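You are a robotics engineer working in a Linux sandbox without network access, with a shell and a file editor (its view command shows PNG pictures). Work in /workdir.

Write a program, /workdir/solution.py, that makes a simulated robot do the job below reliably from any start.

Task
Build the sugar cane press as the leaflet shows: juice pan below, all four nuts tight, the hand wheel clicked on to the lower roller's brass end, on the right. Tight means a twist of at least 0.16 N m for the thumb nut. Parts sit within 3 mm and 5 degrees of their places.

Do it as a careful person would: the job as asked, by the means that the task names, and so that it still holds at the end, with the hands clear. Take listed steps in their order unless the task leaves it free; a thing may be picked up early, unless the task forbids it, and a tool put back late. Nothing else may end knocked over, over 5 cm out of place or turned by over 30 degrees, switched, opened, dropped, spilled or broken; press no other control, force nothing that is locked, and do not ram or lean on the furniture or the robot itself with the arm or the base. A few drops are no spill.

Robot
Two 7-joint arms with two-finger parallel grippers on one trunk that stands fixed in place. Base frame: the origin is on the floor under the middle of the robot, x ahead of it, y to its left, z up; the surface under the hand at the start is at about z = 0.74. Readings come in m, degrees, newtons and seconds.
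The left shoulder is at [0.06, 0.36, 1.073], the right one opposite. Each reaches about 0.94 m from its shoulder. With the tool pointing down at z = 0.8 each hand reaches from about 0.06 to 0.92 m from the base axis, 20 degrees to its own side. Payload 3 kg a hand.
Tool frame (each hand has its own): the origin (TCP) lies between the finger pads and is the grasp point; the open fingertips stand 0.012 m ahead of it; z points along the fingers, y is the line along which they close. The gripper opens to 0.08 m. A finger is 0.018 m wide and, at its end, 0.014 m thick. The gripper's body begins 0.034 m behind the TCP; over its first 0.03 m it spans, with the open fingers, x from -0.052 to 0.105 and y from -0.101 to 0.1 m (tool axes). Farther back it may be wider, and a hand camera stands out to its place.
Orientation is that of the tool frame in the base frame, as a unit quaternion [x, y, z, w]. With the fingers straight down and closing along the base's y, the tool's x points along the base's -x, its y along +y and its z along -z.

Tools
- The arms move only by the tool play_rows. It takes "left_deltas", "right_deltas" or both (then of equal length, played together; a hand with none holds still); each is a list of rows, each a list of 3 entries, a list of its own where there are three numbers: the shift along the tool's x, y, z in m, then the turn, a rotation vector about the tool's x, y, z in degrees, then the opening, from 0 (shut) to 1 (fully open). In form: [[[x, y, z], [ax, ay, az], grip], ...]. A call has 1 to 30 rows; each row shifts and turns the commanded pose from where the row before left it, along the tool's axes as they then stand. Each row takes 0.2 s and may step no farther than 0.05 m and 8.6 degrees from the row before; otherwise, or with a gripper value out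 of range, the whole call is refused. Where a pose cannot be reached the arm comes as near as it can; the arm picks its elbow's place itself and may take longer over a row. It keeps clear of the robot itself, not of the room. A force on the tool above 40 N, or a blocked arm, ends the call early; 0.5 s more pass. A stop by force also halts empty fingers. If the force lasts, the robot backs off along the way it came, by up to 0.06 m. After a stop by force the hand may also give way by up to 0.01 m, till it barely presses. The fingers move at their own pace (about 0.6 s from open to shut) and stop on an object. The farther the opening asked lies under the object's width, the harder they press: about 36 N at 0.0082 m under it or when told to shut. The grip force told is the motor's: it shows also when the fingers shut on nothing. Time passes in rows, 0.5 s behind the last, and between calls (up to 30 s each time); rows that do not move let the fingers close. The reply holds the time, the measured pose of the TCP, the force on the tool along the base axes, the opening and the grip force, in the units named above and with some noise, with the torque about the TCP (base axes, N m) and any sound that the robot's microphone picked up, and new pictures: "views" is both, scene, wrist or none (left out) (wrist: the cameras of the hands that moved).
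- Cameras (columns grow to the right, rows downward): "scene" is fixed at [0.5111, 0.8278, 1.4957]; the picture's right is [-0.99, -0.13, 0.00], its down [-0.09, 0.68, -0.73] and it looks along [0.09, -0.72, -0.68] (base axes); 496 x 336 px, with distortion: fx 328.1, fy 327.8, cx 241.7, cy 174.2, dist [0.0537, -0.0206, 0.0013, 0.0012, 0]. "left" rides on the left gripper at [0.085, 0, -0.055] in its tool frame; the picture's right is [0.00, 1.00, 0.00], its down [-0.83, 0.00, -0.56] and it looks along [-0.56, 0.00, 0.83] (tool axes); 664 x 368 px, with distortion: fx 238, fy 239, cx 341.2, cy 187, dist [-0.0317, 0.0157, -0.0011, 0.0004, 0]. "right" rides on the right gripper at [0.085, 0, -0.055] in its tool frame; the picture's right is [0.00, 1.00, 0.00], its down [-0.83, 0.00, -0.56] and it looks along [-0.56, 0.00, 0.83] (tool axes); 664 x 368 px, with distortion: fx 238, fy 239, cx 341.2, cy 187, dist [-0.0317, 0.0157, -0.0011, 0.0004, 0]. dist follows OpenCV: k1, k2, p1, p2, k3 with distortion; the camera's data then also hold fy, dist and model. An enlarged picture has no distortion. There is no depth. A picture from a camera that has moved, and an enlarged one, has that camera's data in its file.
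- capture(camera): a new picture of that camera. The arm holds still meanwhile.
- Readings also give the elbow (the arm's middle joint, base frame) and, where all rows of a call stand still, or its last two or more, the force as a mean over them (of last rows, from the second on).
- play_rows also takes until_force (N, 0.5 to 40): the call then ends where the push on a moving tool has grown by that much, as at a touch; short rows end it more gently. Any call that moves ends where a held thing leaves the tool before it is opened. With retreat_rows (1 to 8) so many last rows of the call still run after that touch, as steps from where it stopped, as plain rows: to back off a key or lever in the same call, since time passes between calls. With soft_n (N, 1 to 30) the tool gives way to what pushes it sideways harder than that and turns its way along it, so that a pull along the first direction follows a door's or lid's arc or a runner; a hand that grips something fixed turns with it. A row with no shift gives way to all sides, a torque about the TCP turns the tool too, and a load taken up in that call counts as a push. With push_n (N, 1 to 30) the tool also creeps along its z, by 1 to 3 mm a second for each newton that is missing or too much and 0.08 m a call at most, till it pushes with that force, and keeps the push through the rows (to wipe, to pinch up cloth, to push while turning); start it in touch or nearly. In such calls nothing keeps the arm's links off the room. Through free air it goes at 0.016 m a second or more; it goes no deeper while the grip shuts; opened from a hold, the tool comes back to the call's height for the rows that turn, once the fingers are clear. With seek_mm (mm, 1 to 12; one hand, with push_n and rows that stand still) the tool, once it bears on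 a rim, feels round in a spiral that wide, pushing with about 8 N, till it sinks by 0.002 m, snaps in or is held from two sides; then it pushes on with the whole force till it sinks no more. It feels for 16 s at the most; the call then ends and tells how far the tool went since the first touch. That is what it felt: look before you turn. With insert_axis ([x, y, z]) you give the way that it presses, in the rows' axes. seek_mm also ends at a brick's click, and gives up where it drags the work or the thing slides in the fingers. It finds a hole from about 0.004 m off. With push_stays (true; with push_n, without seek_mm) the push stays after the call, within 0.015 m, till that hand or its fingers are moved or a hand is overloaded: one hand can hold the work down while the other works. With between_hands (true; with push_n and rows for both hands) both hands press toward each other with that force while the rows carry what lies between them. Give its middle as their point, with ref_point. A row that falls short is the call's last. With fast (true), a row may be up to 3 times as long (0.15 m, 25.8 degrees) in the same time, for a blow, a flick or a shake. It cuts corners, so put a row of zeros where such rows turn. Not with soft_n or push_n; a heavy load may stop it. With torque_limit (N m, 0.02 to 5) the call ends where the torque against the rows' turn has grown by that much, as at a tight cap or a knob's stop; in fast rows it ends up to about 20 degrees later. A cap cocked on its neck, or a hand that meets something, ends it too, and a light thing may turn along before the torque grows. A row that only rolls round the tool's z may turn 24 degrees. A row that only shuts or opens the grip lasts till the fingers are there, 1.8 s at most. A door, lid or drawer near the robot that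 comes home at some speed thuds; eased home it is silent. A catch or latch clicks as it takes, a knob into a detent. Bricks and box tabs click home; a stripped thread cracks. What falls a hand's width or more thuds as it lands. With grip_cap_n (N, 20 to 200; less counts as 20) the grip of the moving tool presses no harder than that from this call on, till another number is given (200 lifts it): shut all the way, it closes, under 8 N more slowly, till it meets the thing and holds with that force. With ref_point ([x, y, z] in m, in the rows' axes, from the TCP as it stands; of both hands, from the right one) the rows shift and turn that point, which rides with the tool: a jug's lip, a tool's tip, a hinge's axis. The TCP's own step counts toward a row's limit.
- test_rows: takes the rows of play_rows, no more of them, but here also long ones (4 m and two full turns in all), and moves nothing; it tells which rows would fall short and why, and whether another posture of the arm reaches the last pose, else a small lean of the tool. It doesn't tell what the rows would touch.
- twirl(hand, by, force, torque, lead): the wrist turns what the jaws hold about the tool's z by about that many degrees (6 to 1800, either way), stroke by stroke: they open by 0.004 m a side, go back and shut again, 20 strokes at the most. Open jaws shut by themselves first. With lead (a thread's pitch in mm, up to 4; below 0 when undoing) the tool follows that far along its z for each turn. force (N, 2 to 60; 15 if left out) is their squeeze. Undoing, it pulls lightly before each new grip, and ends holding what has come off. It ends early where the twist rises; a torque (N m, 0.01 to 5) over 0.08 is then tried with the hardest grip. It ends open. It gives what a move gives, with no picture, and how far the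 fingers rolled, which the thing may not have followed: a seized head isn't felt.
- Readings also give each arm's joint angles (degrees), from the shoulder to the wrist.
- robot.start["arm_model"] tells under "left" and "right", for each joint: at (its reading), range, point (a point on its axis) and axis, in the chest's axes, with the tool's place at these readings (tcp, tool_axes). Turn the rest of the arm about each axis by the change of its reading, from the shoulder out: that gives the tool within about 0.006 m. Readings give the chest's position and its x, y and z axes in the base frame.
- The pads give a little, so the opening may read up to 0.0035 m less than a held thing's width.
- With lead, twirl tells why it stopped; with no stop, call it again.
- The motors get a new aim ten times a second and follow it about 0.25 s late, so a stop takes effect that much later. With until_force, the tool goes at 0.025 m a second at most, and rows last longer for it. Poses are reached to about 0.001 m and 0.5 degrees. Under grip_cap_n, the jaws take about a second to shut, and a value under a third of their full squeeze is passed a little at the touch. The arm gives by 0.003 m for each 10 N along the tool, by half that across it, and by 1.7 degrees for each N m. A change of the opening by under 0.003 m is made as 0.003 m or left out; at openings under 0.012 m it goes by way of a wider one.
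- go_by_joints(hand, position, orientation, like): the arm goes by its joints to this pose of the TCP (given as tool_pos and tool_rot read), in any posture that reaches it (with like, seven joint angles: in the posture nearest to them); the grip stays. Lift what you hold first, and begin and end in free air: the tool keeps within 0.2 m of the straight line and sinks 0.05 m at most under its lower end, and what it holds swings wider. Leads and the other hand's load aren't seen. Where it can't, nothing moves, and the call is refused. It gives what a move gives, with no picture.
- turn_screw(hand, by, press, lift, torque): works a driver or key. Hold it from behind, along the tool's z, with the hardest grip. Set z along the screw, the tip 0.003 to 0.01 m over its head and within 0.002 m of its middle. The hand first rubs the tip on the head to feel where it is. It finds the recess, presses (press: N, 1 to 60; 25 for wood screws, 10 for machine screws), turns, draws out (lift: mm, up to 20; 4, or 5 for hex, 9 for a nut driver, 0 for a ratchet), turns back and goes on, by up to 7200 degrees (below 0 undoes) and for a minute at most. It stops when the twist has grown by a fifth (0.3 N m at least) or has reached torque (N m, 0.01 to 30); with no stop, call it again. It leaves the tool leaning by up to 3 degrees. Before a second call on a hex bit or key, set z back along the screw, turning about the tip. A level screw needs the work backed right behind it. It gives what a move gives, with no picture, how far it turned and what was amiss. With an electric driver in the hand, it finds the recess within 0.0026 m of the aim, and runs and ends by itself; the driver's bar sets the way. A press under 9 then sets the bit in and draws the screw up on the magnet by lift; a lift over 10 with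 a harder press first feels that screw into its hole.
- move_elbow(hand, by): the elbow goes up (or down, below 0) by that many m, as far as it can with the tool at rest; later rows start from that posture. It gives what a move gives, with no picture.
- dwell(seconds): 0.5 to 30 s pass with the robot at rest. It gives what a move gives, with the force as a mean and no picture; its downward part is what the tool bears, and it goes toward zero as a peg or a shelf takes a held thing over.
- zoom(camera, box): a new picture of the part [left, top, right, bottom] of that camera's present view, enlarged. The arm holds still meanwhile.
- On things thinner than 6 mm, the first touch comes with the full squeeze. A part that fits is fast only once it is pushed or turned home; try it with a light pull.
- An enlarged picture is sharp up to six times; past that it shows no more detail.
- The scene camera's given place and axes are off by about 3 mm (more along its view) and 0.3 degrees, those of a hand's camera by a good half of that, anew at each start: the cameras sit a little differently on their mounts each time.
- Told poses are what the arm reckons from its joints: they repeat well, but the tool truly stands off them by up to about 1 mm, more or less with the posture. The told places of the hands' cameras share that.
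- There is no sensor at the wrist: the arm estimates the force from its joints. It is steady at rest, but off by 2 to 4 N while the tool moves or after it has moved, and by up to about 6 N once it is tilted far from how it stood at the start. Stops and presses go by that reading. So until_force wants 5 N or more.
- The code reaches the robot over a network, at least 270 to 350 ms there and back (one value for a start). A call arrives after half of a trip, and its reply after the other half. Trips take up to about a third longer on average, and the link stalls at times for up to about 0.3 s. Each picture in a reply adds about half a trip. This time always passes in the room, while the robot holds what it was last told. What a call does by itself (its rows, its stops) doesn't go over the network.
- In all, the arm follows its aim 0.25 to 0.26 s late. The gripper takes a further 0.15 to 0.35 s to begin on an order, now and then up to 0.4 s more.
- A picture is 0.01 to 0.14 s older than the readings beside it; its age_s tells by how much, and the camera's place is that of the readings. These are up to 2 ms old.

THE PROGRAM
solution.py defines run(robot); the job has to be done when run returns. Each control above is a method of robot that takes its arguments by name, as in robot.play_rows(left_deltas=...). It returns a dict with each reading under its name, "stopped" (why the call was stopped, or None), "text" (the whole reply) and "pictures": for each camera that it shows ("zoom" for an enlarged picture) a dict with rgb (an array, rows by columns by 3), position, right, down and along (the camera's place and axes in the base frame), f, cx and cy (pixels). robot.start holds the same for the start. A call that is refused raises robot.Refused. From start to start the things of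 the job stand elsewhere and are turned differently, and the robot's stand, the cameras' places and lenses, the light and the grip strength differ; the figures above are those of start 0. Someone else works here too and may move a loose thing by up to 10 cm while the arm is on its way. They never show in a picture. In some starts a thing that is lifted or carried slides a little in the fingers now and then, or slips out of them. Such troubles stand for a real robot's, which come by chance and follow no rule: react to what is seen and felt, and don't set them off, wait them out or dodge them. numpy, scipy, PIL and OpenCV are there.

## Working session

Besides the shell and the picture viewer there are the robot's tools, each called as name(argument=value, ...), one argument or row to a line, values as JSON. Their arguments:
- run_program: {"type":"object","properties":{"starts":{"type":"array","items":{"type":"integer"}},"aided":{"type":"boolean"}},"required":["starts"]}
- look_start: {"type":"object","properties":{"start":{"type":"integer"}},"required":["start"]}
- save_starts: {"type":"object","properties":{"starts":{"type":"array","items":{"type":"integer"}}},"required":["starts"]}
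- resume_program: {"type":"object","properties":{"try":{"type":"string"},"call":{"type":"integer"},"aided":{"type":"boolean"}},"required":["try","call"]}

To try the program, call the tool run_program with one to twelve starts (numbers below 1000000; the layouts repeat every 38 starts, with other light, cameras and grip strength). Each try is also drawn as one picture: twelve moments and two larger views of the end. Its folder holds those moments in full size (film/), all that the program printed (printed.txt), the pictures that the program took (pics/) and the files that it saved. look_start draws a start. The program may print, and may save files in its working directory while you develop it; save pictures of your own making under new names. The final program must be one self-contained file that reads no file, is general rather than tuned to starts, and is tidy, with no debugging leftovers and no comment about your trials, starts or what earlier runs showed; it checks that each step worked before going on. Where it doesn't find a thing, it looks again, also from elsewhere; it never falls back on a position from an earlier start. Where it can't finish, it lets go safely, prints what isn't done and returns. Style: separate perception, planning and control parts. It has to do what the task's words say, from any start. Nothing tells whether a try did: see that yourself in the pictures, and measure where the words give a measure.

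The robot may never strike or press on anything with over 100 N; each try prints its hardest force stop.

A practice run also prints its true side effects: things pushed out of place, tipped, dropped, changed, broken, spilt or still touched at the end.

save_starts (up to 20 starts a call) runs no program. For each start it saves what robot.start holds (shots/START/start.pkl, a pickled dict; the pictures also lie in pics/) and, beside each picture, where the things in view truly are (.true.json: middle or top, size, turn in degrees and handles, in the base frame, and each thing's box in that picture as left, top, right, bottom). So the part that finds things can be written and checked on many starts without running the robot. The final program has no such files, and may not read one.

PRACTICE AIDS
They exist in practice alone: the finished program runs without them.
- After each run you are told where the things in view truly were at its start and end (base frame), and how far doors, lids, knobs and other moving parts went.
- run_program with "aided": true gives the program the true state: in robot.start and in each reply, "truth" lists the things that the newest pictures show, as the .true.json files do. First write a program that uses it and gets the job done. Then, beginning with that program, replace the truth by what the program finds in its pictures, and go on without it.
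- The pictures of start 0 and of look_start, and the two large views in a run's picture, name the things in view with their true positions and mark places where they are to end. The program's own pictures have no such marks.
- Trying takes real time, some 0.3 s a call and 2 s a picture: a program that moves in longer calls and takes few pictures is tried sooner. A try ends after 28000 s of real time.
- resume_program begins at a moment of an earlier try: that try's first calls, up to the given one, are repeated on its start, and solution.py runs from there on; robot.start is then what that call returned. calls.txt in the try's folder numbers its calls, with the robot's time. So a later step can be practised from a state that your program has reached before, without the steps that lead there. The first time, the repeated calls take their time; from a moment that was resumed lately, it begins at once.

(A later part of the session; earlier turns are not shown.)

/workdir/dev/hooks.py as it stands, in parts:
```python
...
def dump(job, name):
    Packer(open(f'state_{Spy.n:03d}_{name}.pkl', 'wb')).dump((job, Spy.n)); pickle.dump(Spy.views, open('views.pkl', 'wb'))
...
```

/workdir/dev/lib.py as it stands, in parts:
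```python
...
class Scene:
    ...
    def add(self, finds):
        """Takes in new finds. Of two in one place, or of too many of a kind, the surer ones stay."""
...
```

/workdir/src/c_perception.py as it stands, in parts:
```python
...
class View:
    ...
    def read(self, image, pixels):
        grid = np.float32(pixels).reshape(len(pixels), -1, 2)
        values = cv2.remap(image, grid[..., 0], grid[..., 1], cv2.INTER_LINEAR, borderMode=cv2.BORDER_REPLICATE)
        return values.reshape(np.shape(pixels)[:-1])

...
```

```bash
cd /workdir; cat > dev/wrap.py <<'E'
# wraps lines over 120 columns inside their brackets; keeps the AST
import ast,io,tokenize,glob
for f in sorted(glob.glob('/workdir/src/*.py')):
    s=open(f).read(); ref=ast.dump(ast.parse(s)); skip=set()
    while True:
        L=s.split('\n'); long=[i for i,l in enumerate(L) if len(l)>120 and l not in skip]
        if not long: break
        i=long[0]; stack=[]; c=[]; prev=None
        for t in tokenize.generate_tokens(io.StringIO(s).readline):
            if t.start[0]==i+1 and stack and t.type!=tokenize.COMMENT and t.start[1]>len(L[i])-len(L[i].lstrip())+8 and t.string.strip():
                w={'for':0,'if':0.3,'or':0.5,'and':0.6,'else':0.9,'+':1.6}.get(t.string, 1 if prev.string==',' else None)
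                if t.string=='if' and not any(x[2] for x in stack[-1:]): w=0.9
                ind=stack[-1][1]+1
                if w is not None and t.start[1]<=121 and ind+len(L[i])-t.start[1]<=120 and ind<t.start[1]-10:
                    c.append((len(stack)*1.0+w+abs(t.start[1]-85)/100,t.start[1],ind))
            if t.string in '([{' and t.type==tokenize.OP and t.string: stack.append([t.start[0],t.start[1],False])
            elif t.string in ')]}' and t.type==tokenize.OP and t.string: stack.pop()
            elif t.string=='for' and stack: stack[-1][2]=True
            prev=t
            if t.start[0]>i+1: break
        if not c: skip.add(L[i]); print('MANUAL',f[13:],L[i]); continue
        _,col,ind=min(c); L[i:i+1]=[L[i][:col].rstrip(),' '*ind+L[i][col:]]; s='\n'.join(L)
    assert ast.dump(ast.parse(s))==ref; open(f,'w').write(s)
E
cp -r src /tmp/src_prewrap; python dev/wrap.py; diff -r /tmp/src_prewrap src | grep '^>' | cut -c2-
```

```text
MANUAL c_perception.py     """The pose of a held part, which may have slid and swung between the pads; where no outline shows, the given one."""
MANUAL c_perception.py     """Whether a part's colour fills its outline, as far as that is in sight, with no more than that share of the frame's."""
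MANUAL d_planning.py     rest, symmetry = max(downs, key=lambda pair: (pair[0] @ pair[1])[2, :3] @ up - abs(TABLE + pair[0][2, 3] - pose[2, 3]))
MANUAL d_planning.py     """A part slides over the table under a fingertip; the wheel slides, or turns with its holder, pinched by its rim."""
MANUAL d_planning.py         """Drags to places, well apart, where the part meets a test; the short ones first. A tall part goes only lengthwise."""
MANUAL d_planning.py         if thing.kind is WHEEL and holder is not None and distance(holder, thing.pose) < 0.01 and not self.scene.holder_turned:
MANUAL f_job.py             posture = hand.arm.may_reach(pose) and room.hand_gap(pose, hand.width) > 0.02 and hand.arm.reach_afresh(pose)
MANUAL f_job.py             if posture and hand.arm.strain(posture) < 1.2 and room.wrist_gap(posture) > 0.02 and hand.travel(pose, room):
MANUAL f_job.py         """Goes over a part and looks at it from close by; gives the hand and its pose for where the part really lies."""
MANUAL f_job.py         """The tool pose that puts the held part at a pose, from a fresh look; it may not be far from the planned one."""
MANUAL f_job.py         """Slides the wheel on, pushes till it clicks, tries it with a pull and leaves the roller in the middle of its play."""
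         solids += [(box((-0.0442, 0.0442), (side * 0.054, side * 0.072), (0.0107, 0.066)), "green"),
                    (box(*lug), "green")]
     solids += [(lathe(Z, [(face * top, 0.00475 - bleed / 2)], (end * STUD_X, 0, 0), 24), "hole")
                for end in SIDES for face in SIDES]
     return Kind("hand wheel", 1, "red", solids, balls,
                 [shift(z=0.0645), *resting(solids, turn(X, -90), ON_SIDE)], 0.013)
         shades["white"] = np.maximum(shades["grey"] * ramp(self.light, -0.35, -0.1),
                                      plain * ramp(self.light, 0.35, 0.55))
         shades["black"] = np.maximum(shades["grey"] * ramp(-self.light, -0.05, 0.15),
                                      plain * ramp(-self.light, 0.6, 0.9))
     strip = view.project(carry(pose, [(x, y, level) for x in np.linspace(-0.0105, 0.0105, 8)
                                       for y in (-0.004, 0, 0.004)]))[0]
     return fit(views, kind.solids, pose, (0.02, 0.02, 0, 2 * stands, 2 * stands, 15 * spins),
                (0.008, 0.004, 0.0015), axes)
     return not mask.any() or (view.shades[kind.shade][mask].mean() > 0.45
                               and view.shades["green"][mask].mean() <= most_frame)
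     return [pose for score, pose in sorted(options, key=lambda option: -option[0])
             if score > 0.8 * LEAST_OVERLAP[kind.shade]]
                 options.append((fit(views, kind.solids, start, (0.02,) * 3 + (15,) * 3, (0.016, 0.008, 0.004, 0.0015)),
                                 0.3))
     layers = [np.column_stack([points[strange] + Z * height, np.full(strange.sum(), 0.012)])
               for height in (0.02, 0.05, 0.08)]
     count = 2 * int(1 + max(distance(start, end) / stride,
                             np.hypot(spin, np.linalg.norm(last_lean - first_lean)) / sweep))
             joints = np.array([(toward - swivel) * self.axes[0, 2], 20,
                                swivel * self.axes[0, 2], 105, roll * self.axes[0, 2], bend, -45])
     camera = np.vstack([box(*((at - radius, at + radius) for at in end))
                         for *ends, radius in HAND_RODS[:1] for end in ends])
         return min(gap, box_gap(balls, boxes), *(rod_gap(balls, *limits)
                                                  for limits in HAND_RODS)) if len(balls) else gap
             corners.insert(2, placed(lean @ pointing(first_heading + spin * part),
                                      place + inward / np.linalg.norm(inward) * bow))
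         rise, sink = (leg + leg[-1:] * 2 if distance(a, b) else []
                       for leg, a, b in ((legs[0], start, first), (legs[4], last, end)))
                   abs(tilt) / 60 + abs(along) * 12 + 0.4 * (tilt < 0),
                   seats=tilt > -15)   # the camera has to see the holes
     grips += [Grip(turn(X, roll) @ shift(-0.034 * np.sign(tilt), 0, up) @ pointing(180, tilt),
                    width, 1 + abs(tilt - 45) / 60, False)
              for along in (0.003, 0.02) for height in (0.002, 0.007, 0.011)
              for side in SIDES for tilt in both_ways(0, 18)]
     grips = [Grip(shift(0.001 - PAN_X, along, pinch) @ pointing(side * 90, tilt),
                   0.002, abs(tilt) / 60 + abs(along) * 10)
     return Handling(grips, [UPRIGHT, turn(Z, 180)], [shift(z=PLATE_TOP + PAN_HEIGHT / 2)],
                     entry=Z * 0.19, lays=PAN.rests)
     grips = [Grip(shift(z=0.006 + min(abs(tilt), 10) * 0.0004) @ pointing(0, tilt),
                   width, abs(tilt) / 3, seats=abs(tilt) <= 10)
     return Handling(grips, [turn(Z, angle) for angle in range(0, 360, 15)], seats,
                     entry=Z * (STUD_TOP - CLAMP_TOP + 0.022),
     grips = [Grip(face @ shift(y=-0.0025) @ pointing(side * 90, -side * tilt) @ shift(side * 0.009, 0, -0.012),
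                   2 * HUB_RADIUS,
     return Handling(grips, [turn(Y, angle) for angle in range(0, 360, 60)],
                     [shift(0, -SHOULDER - HUB_FACE, LOWER_AXIS)],
         fixed = [carry_balls(pose, kind.balls)
                  for kind, pose in ((FRAME, self.frame), (LEAFLET, self.leaflet)) if pose is not None]
             return cKDTree(self.ground).query_ball_point(points, reach,
                                                          return_length=True) / np.pi * (GROUND_STEP / reach) ** 2
         return by_cost(stance for part, tool in zip(parts, tools)
                        if abs(tool[2, 1]) < slant and (part[2, 2] > 0.85 or not grip.hangs)
             any(routes(arm, room, start.joints, start.tool, end.tool, width, load))
                                                                   or any(ways_home(arm, room, end, width, load)))
             options = [Transfer(thing, grip, take, put,
                                 grip.awkwardness + take.cost + put.cost + 0.3 * (take.side != busy_side)
             best = self.best_transfer(room, thing, self.holds(room, thing), puts_for,
                                       busy_side, best.cost if best else np.inf) or best
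         transfers = (self.best_transfer(room, thing, holds,
                                         functools.partial(self.table_stances, room, thing.kind, parts))
                      for parts in self.places(thing.kind, lays, thing.position, thing)
                      if distance(parts[0], thing.pose) >= least)
             yield from filter(None, [self.best_transfer(room, thing, holds,
                                                         functools.partial(self.table_stances, room, kind, parts))])
                 yield from [stance for stance in self.table_stances(room, load.kind, parts, grip)
                             if stance.side == side][:2]
         tools = [placed(pointing(bearing_of(point - thing.position) + side * 90, tilt),
                         (*point[:2], max(point[2], TABLE + 0.018)))
                  for point in carry(thing.pose, spots) for side in SIDES
                  for tilt in both_ways(0, 15, 30) if abs(thing.pose[2, 1]) > 0.7]
         return [(stance, opening) for tool in tools
                 for stance in self.stances(room, thing.pose, tool, opening, Z * HOVER)]
         presses = sorted((self.pinches if kind is WHEEL else self.presses)(room, thing),
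                          key=lambda press: press[0].cost + 5 * press[1])
                     for way, presses in ways
                     if presses and room.part_gap(kind, moved(thing.pose, way * length)) >= margin]
         return list(dict.fromkeys(thing for *_, group in sorted(groups, key=lambda entry: entry[:3])
                                   for thing in group))
             yield from (move for thing in things
                         for move in self.relays(thing, handling.lays) if self.after(move, seats))
                     yield from self.drags(thing, lambda room,
                                           part: self.remoteness(part) < self.remoteness(thing) - gain)
         return self.order(self.robot.play_rows,
                           **{self.side + "_deltas": rows_through([self.aim] + poses, self.opening)}, **options)
         self.send_rows([self.aim] * 5, push_n=7, seek_mm=1000 * reach,
                        insert_axis=(direction @ self.pose[:3, :3]).tolist())
         if not self.take_first(ways_home(arm, room, replace(home, joints=self.joints, tool=self.aim),
                                          opening, self.load)):
             middle, half = (pixels.max(axis=0) + pixels.min(axis=0)) / 2, np.maximum(np.ptp(pixels, axis=0) / 2 + 18,
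                                                                                      55)
         for headings, tilts, height in (((180, 170 * -side), (38, 25), 0.187),
                                         ((-90 * side, -120 * side), (5, 20), 0.12),
                 if self.hands.go_to_any(hand, viewpoints(carry(scene.frame, (x, np.sign(hand.arm.shoulder[1]) * y, 0)),
                                                          0.41)):
                      for pose in viewpoints(thing.position, span, (-12, 8, 28, 45), headings, 6)
                      if room.lets_see(pose, thing)]
                 yield self.masked(hand.view(thing.position + box(*[(-0.8 * length, 0.8 * length)] * 2, (0, 0))),
                                   twins, 0)
         poses = (tool for tool in viewpoints(pose[:3, 3], 0.24, (-12, 8, 28), headings + HEADINGS)
                  if room.lets_see(tool, Thing(kind, pose)))
                 finds = [Thing(kind, pose)
                          for pose in rough_finds(view, kind, ground, kind.rests) if scene.is_on_table(pose[:3, 3])]
             {PAN: self.seat_pan, NUT: self.seat_nut, WHEEL: self.seat_wheel}.get(move.thing.kind,
                                                                                  self.seat_by_lowering)(hand, move)
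         hand.feel(moved(hand.aim, Z * np.clip(OPEN_AIR - hand.aim[2, 3], 0.001, 0.04))
                   if pose is None else pose, 15, 0.01)
```

```bash
cd /workdir && wc -l src/* && python dev/wrap.py && cat /tmp/ed.py && cat dev/build.sh
```

```text
    99 src/a_geometry.py
   222 src/b_parts.py
   541 src/c_perception.py
   788 src/d_planning.py
   169 src/e_control.py
   551 src/f_job.py
  2370 total
MANUAL c_perception.py     """The pose of a held part, which may have slid and swung between the pads; where no outline shows, the given one."""
MANUAL c_perception.py     """Whether a part's colour fills its outline, as far as that is in sight, with no more than that share of the frame's."""
MANUAL d_planning.py     rest, symmetry = max(downs, key=lambda pair: (pair[0] @ pair[1])[2, :3] @ up - abs(TABLE + pair[0][2, 3] - pose[2, 3]))
MANUAL d_planning.py     """A part slides over the table under a fingertip; the wheel slides, or turns with its holder, pinched by its rim."""
MANUAL d_planning.py         """Drags to places, well apart, where the part meets a test; the short ones first. A tall part goes only lengthwise."""
MANUAL d_planning.py         if thing.kind is WHEEL and holder is not None and distance(holder, thing.pose) < 0.01 and not self.scene.holder_turned:
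MANUAL f_job.py             posture = hand.arm.may_reach(pose) and room.hand_gap(pose, hand.width) > 0.02 and hand.arm.reach_afresh(pose)
MANUAL f_job.py             if posture and hand.arm.strain(posture) < 1.2 and room.wrist_gap(posture) > 0.02 and hand.travel(pose, room):
MANUAL f_job.py         """Goes over a part and looks at it from close by; gives the hand and its pose for where the part really lies."""
MANUAL f_job.py         """The tool pose that puts the held part at a pose, from a fresh look; it may not be far from the planned one."""
MANUAL f_job.py         """Slides the wheel on, pushes till it clicks, tries it with a pull and leaves the roller in the middle of its play."""
def sub(f, a, b, n=1):
    f='/workdir/src/'+{'a':'a_geometry','b':'b_parts','c':'c_perception','d':'d_planning','e':'e_control','f':'f_job'}[f]+'.py'
    s=open(f).read(); assert s.count(a)==n, (s.count(a), a[:60]); open(f,'w').write(s.replace(a,b))
#!/bin/bash
# build.sh [extra dev file]: src -> solution.py
cd /workdir; cat src/[a-z]_*.py > dev/lib.py; cat src/[a-z]_*.py "$@" > solution.py
```

```bash
cd /workdir && cat src/a_geometry* src/b_parts*
```

```text
"""Builds the sugar cane press in the order of its leaflet.

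Parts of this file: geometry, perception, planning, control and the job itself.
Lengths are in metres and angles in degrees; a pose is a 4 x 4 matrix.
"""
import contextlib
import functools
import itertools
from dataclasses import dataclass, replace

import cv2
import numpy as np
from scipy.optimize import least_squares
from scipy.spatial import cKDTree
from scipy.spatial.transform import Rotation

# ============================================================================
# Geometry
# ============================================================================

X, Y, Z = np.eye(3)


def shift(x=0.0, y=0.0, z=0.0):
    pose = np.eye(4)
    pose[:3, 3] = x, y, z
    return pose


def turn(axis, degrees=1.0):
    pose = np.eye(4)
    pose[:3, :3] = cv2.Rodrigues(np.radians(degrees) * np.asarray(axis, float))[0]
    return pose


def placed(pose, position):
    """The same orientation at another position."""
    pose = pose.copy()
    pose[:3, 3] = position
    return pose


def moved(pose, step):
    """The same orientation after a step in the base frame."""
    return placed(pose, pose[:3, 3] + step)


def inverse(pose):
    result = np.eye(4)
    result[:3, :3] = pose[:3, :3].T
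    result[:3, 3] = -pose[:3, :3].T @ pose[:3, 3]
    return result


def carry(pose, points):
    return np.asarray(points, float) @ pose[:3, :3].T + pose[:3, 3]


def rotation_vector(matrix):
    return Rotation.from_matrix(matrix[:3, :3]).as_rotvec(degrees=True)


def angle_between(a, b):
    return np.degrees(np.arctan2(np.linalg.norm(np.cross(a, b)), np.dot(a, b)))


def distance(a, b):
    return np.linalg.norm(a[:3, 3] - b[:3, 3])


def swing(a, b):
    """The angle between two orientations."""
    return np.degrees(np.arccos(np.clip((np.sum(a[:3, :3] * b[:3, :3]) - 1) / 2, -1, 1)))


def blend(a, b, part):
    """The pose that lies that part of the way from a to b."""
    return placed(a @ turn(rotation_vector(inverse(a) @ b), part), a[:3, 3] + (b[:3, 3] - a[:3, 3]) * part)


def bearing_of(vector):
    return np.degrees(np.arctan2(vector[1], vector[0]))


def wrap(degrees):
    return (degrees + 180.0) % 360.0 - 180.0


def box(x, y, z):
    """Corners of a box, given its two limits on each axis."""
    return np.array(list(itertools.product(x, y, z)), float)


def lathe(axis, profile, centre=(0, 0, 0), sides=32):
    """Corners of a convex round solid; profile lists (place on the axis, radius)."""
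    u, v = np.roll(axis, 1), np.roll(axis, 2)
    angles = np.linspace(0, 2 * np.pi, sides, endpoint=False)
    circle = np.outer(np.cos(angles), u) + np.outer(np.sin(angles), v)
    return np.vstack([centre + axis * at + radius * circle for at, radius in profile])


# ============================================================================
# The press and its parts
#
# Axes of the frame and of every seated part: x away from the robot, y to the
# left along the rollers, z up. The frame's origin lies on the table.
# ============================================================================

TABLE = 0.74
PLATE_TOP = 0.012
PEDESTAL_TOP = 0.070
STUD_TOP = 0.187
STUD_X, STUD_Y, STUD_RADIUS = 0.030, 0.062, 0.004
BOTTOM_HEIGHT, SPACER_HEIGHT, CLAMP_HEIGHT = 0.022, 0.050, 0.032
LOWER_AXIS = PEDESTAL_TOP + BOTTOM_HEIGHT
UPPER_AXIS = LOWER_AXIS + SPACER_HEIGHT
CLAMP_TOP = UPPER_AXIS + CLAMP_HEIGHT
NUT_HEIGHT, NUT_RADIUS = 0.017, 0.0136
NUT_PITCH = 1.25   # millimetres
ROLLER_RADIUS, SHOULDER, BRASS_END = 0.022, 0.082, 0.102
RIM, RIM_TUBE, HUB_RADIUS, HUB_FACE, CAP_FACE = 0.0523, 0.0062, 0.0123, 0.014, 0.0157
PAN_X, PAN_Y, PAN_HEIGHT = 0.075, 0.049, 0.030
LEAFLET_WIDTH, LEAFLET_DEPTH, LEAFLET_HEIGHT = 0.42, 0.155, 0.265
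SIDES = (-1, 1)


@dataclass(eq=False)
class Kind:
    """A sort of part: what a camera sees of it, and the room that it takes."""
    name: str
    count: int
    shade: str            # the colour by which it is searched for
    solids: list          # (corners of a convex piece, its colour)
    balls: np.ndarray     # rows of x, y, z, radius that cover its surface
    rests: list           # poses in which it can lie on the table, the usual one first
    size: float           # its narrow side as seen from above
    notches: tuple = ()   # a bearing's notched faces: -1 below, 1 above

    @property
    def corners(self):
        return np.vstack([corners for corners, _ in self.solids])

    @property
    def length(self):
        return np.ptp(self.corners, axis=0).max()


@dataclass(eq=False)
class Thing:
    kind: Kind
    pose: np.ndarray
    sureness: float = 1.0
    seated: bool = False

    @property
    def position(self):
        return self.pose[:3, 3]

    def balls(self):
        return carry_balls(self.pose, self.kind.balls)


def carry_balls(pose, balls):
    return np.column_stack([carry(pose, balls[:, :3]), balls[:, 3]])


def rod(start, end, radius, gap=0.004):
    count = int(np.linalg.norm(np.subtract(end, start)) / gap) + 2
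    return np.column_stack([np.linspace(start, end, count), np.full(count, radius)])


def shell(x, y, z, gap=0.005):
    """Balls of no size over the faces of a box."""
    ticks = [np.linspace(low, high, int(abs(high - low) / gap) + 2) for low, high in (x, y, z)]
    grid = np.array(list(itertools.product(*ticks)))
    outer = np.isin(grid[:, 0], x) | np.isin(grid[:, 1], y) | np.isin(grid[:, 2], z)
    return np.column_stack([grid[outer], np.zeros(outer.sum())])


def resting(solids, *turns):
    """The poses in which a shape, turned in these ways, just touches the table."""
    corners = np.vstack([corners for corners, _ in solids])
    return [moved(pose, -Z * carry(pose, corners)[:, 2].min()) for pose in turns]


UPRIGHT, UPSIDE_DOWN, ON_SIDE, ON_END = np.eye(4), turn(X, 180), turn(X, 90), turn(Y, 90)


def stud_tip(x, y):
    profile = [(STUD_TOP - 0.0138, 0.0041), (STUD_TOP - 0.0015, 0.0041), (STUD_TOP - 0.0005, 0.0033)]
    return lathe(Z, profile, (x, y, 0), 16)


def make_frame():
    """Its edges are rounded, so the green solids are a little smaller than the room that it takes."""
    solids = [(box((-0.0872, 0.0872), (-0.0842, 0.0842), (0, 0.0107)), "green")]
    balls = [shell((-0.088, 0.088), (-0.085, 0.085), (0, PLATE_TOP), gap=0.012)]
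    for side in SIDES:
        lug = (-0.0112, 0.0112), (side * 0.0842, side * 0.1061), (0, 0.005)
        solids += [(box((-0.0442, 0.0442), (side * 0.054, side * 0.072), (0.0107, 0.066)), "green"),
                   (box(*lug), "green")]
        balls += [shell((-0.045, 0.045), (side * 0.052, side * 0.072), (PLATE_TOP, PEDESTAL_TOP)), shell(*lug)]
        for end in SIDES:
            x, y = end * STUD_X, side * STUD_Y
            solids.append((stud_tip(x, y), "grey"))
            balls.append(rod((x, y, PEDESTAL_TOP), (x, y, STUD_TOP - 0.003), STUD_RADIUS))
    return Kind("frame", 1, "green", solids, np.vstack(balls), [UPRIGHT], 0.17)


def make_bearing(name, height, shade, notches):
    top, bleed = height / 2, 0 if shade == "white" else 0.00025   # light eats into the outline of a dark part
    across, waist = (bleed - 0.01, 0.01 - bleed), [face * (top - 0.007 * (face in notches)) for face in SIDES]
    solids = [(box((end * 0.009, end * (0.042 - bleed)), across, (-top, top)), shade) for end in SIDES]
    solids.append((box((-0.009, 0.009), across, waist), shade))
    solids += [(lathe(Z, [(face * top, 0.00475 - bleed / 2)], (end * STUD_X, 0, 0), 24), "hole")
               for end in SIDES for face in SIDES]
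    turns = [UPRIGHT, ON_SIDE, ON_END] + [UPSIDE_DOWN] * (len(notches) == 1)
    balls = shell((-0.042, 0.042), (-0.01, 0.01), (-top, top))
    return Kind(name, 2, shade, solids, balls, resting(solids, *turns), 0.02, notches)


def make_roller(name, driven):
    """Polished flanks mirror the table, so the grey part is slimmer than the roller."""
    right = SHOULDER if driven else 0.076
    solids = [(lathe(Y, [(-0.0495, 0.0185), (0.0495, 0.0185)], sides=16), "grey"),
              (lathe(Y, [(-right, 0.0065), (0.076, 0.0065)], sides=16), "grey")]
    balls = [rod((0, -0.072, 0), (0, 0.072, 0), 0.008)]
    for angle in range(0, 360, 20):
        balls.append(carry_balls(turn(Y, angle), rod((0, -0.05, ROLLER_RADIUS), (0, 0.05, ROLLER_RADIUS), 0, 0.007)))
    if driven:
        profile = [(-SHOULDER, 0.0055), (0.002 - BRASS_END, 0.0055), (-BRASS_END, 0.004)]
        solids.append((lathe(Y, profile, sides=16), "brass"))
        balls.append(rod((0, -0.076, 0), (0, 0.005 - BRASS_END, 0), 0.007))
    rests = [shift(z=0.030), shift(z=ROLLER_RADIUS)]
    return Kind(name, 1, "grey", solids, np.vstack(balls), rests, 0.037)


def make_nut():
    top = NUT_HEIGHT / 2
    solids = [(lathe(Z, [(0.005 - top, 0.0131), (top, 0.0131)]), "brass"),
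              (lathe(Z, [(-top, 0.0081), (0.005 - top, 0.0081)], sides=16), "brass"),
              *((lathe(Z, [(face * top, 0.0042)], sides=24), "hole") for face in SIDES)]
    rim = lathe(Z, [(-0.003, 0.014), (top, 0.014), (top, 0.007), (-top, 0.009)], sides=16)
    rests = resting(solids, UPRIGHT, UPSIDE_DOWN, ON_END, turn(Y, 45))
    return Kind("thumb nut", 4, "brass", solids, np.column_stack([rim, np.zeros(len(rim))]), rests, 0.027)


def make_wheel():
    section = lathe(X, [(0, RIM_TUBE)], (0, 0, RIM), 12)
    solids = [(np.vstack([carry(turn(Y, angle), section), carry(turn(Y, angle + 12), section)]), "red")
              for angle in range(0, 360, 12)]
    spoke = lathe(Z, [(HUB_RADIUS, 0.004), (RIM, 0.004)], sides=8)
    solids += [(carry(turn(Y, angle), spoke), "red") for angle in range(0, 360, 60)]
    solids.append((lathe(Y, [(-0.011, HUB_RADIUS), (HUB_FACE, HUB_RADIUS)], sides=24), "red"))
    solids.append((lathe(Y, [(-0.011, 0.008), (-CAP_FACE, 0.008)], sides=24), "brass"))
    rim, web = lathe(Y, [(0, RIM)], sides=72), lathe(Y, [(0, 0.025), (0, 0.038)], sides=24)
    balls = np.vstack([np.column_stack([rim, np.full(len(rim), RIM_TUBE + 0.0007)]),
                       np.column_stack([web, np.full(len(web), 0.004)]),
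                       rod((0, -0.004, 0), (0, 0.002, 0), 0.0135)])
    return Kind("hand wheel", 1, "red", solids, balls,
                [shift(z=0.0645), *resting(solids, turn(X, -90), ON_SIDE)], 0.013)


def make_pan():
    top = PAN_HEIGHT / 2
    mouth = np.vstack([lathe(Z, [(top, 0.01)], (end * (PAN_X - 0.01), side * (PAN_Y - 0.01), 0), 16)
                       for end in SIDES for side in SIDES])
    balls = shell((-PAN_X, PAN_X), (-PAN_Y, PAN_Y), (-top, top))
    rim = (np.abs(balls[:, 0]) == PAN_X) | (np.abs(balls[:, 1]) == PAN_Y)
    return Kind("juice pan", 1, "grey", [(mouth, "grey")], balls[rim | (balls[:, 2] == -top)], [shift(z=top)], 0.098)


def make_leaflet():
    half = LEAFLET_WIDTH / 2
    corners = np.array([(x, y, z) for x, z in ((0, 0), (LEAFLET_DEPTH, LEAFLET_HEIGHT)) for y in (-half, half)])
    lines = [rod((0, y, 0), (LEAFLET_DEPTH, y, LEAFLET_HEIGHT), 0.004, 0.015) for y in np.linspace(-half, half, 29)]
    stand = [rod((0.19, y, 0), (0.19, y, 0.2), 0.01, 0.02) for y in (-half, half)]
    return Kind("leaflet", 1, "grey", [(corners, "grey")], np.vstack(lines + stand), [UPRIGHT], 0.2)


FRAME = make_frame()
LEAFLET = make_leaflet()
PAN = make_pan()
BOTTOM = make_bearing("bottom bearing", BOTTOM_HEIGHT, "white", (1,))
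SPACER = make_bearing("spacer bearing", SPACER_HEIGHT, "blue", (-1, 1))
CLAMP = make_bearing("clamp bearing", CLAMP_HEIGHT, "black", (-1,))
DRIVE_ROLLER = make_roller("drive roller", True)
PLAIN_ROLLER = make_roller("plain roller", False)
NUT = make_nut()
WHEEL = make_wheel()
BEARINGS = (BOTTOM, SPACER, CLAMP)
ROLLERS = (DRIVE_ROLLER, PLAIN_ROLLER)
LOOSE_KINDS = (PAN, WHEEL, *ROLLERS, *BEARINGS, NUT)

# What a part stands in at the start, in the part's own axes.
STANDS = {WHEEL: np.vstack([shell((-0.05, 0.05), (-0.033, 0.037), (-0.065, -0.058), gap=0.008),
                            shell((-0.05, 0.05), (-0.017, 0.021), (-0.058, -0.031), gap=0.008)]),
          **dict.fromkeys(ROLLERS, np.vstack([shell((-0.03, 0.03), (-0.06, 0.06), (-0.030, -0.022), gap=0.008),
                                              shell((-0.025, 0.025), (-0.046, 0.046), (-0.022, -0.014), gap=0.008)]))}

# The hand, in tool axes: the camera's mount, and boxes and rods round what can touch.
CAMERA = shift(0.085, 0, -0.055) @ turn(Y, -34.29) @ turn(Z, 90)
FLANGE = 0.207
HAND_BOXES = [
    ((-0.021, 0.021), (-0.103, 0.103), (-0.060, -0.034)),
    ((-0.029, 0.029), (-0.103, 0.103), (-0.150, -0.060)),
    ((-0.047, 0.047), (-0.047, 0.047), (-0.150, -0.100)),
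    ((0.0, 0.092), (-0.030, 0.030), (-0.150, -0.108)),
    ((-0.053, -0.025), (-0.045, 0.045), (-0.086, -0.044)),
]
HAND_RODS = [
    ((0.093, -0.002, -0.067), (0.093, 0.002, -0.067), 0.019),
    ((0.084, 0, -0.073), (0.030, 0, -0.094), 0.0065),
    ((0, 0, -0.160), (0, 0, -0.240), 0.052),
]


def finger_boxes(opening):
    steps = (0.0095, 0.0145, (-0.010, 0.012)), (0.011, 0.021, (-0.017, -0.010)), (0.012, 0.027, (-0.034, -0.017))
    return [((-wide, wide), tuple(sorted((side * opening / 2, side * (opening / 2 + thick)))), along)
            for side in SIDES for wide, thick, along in steps]
```

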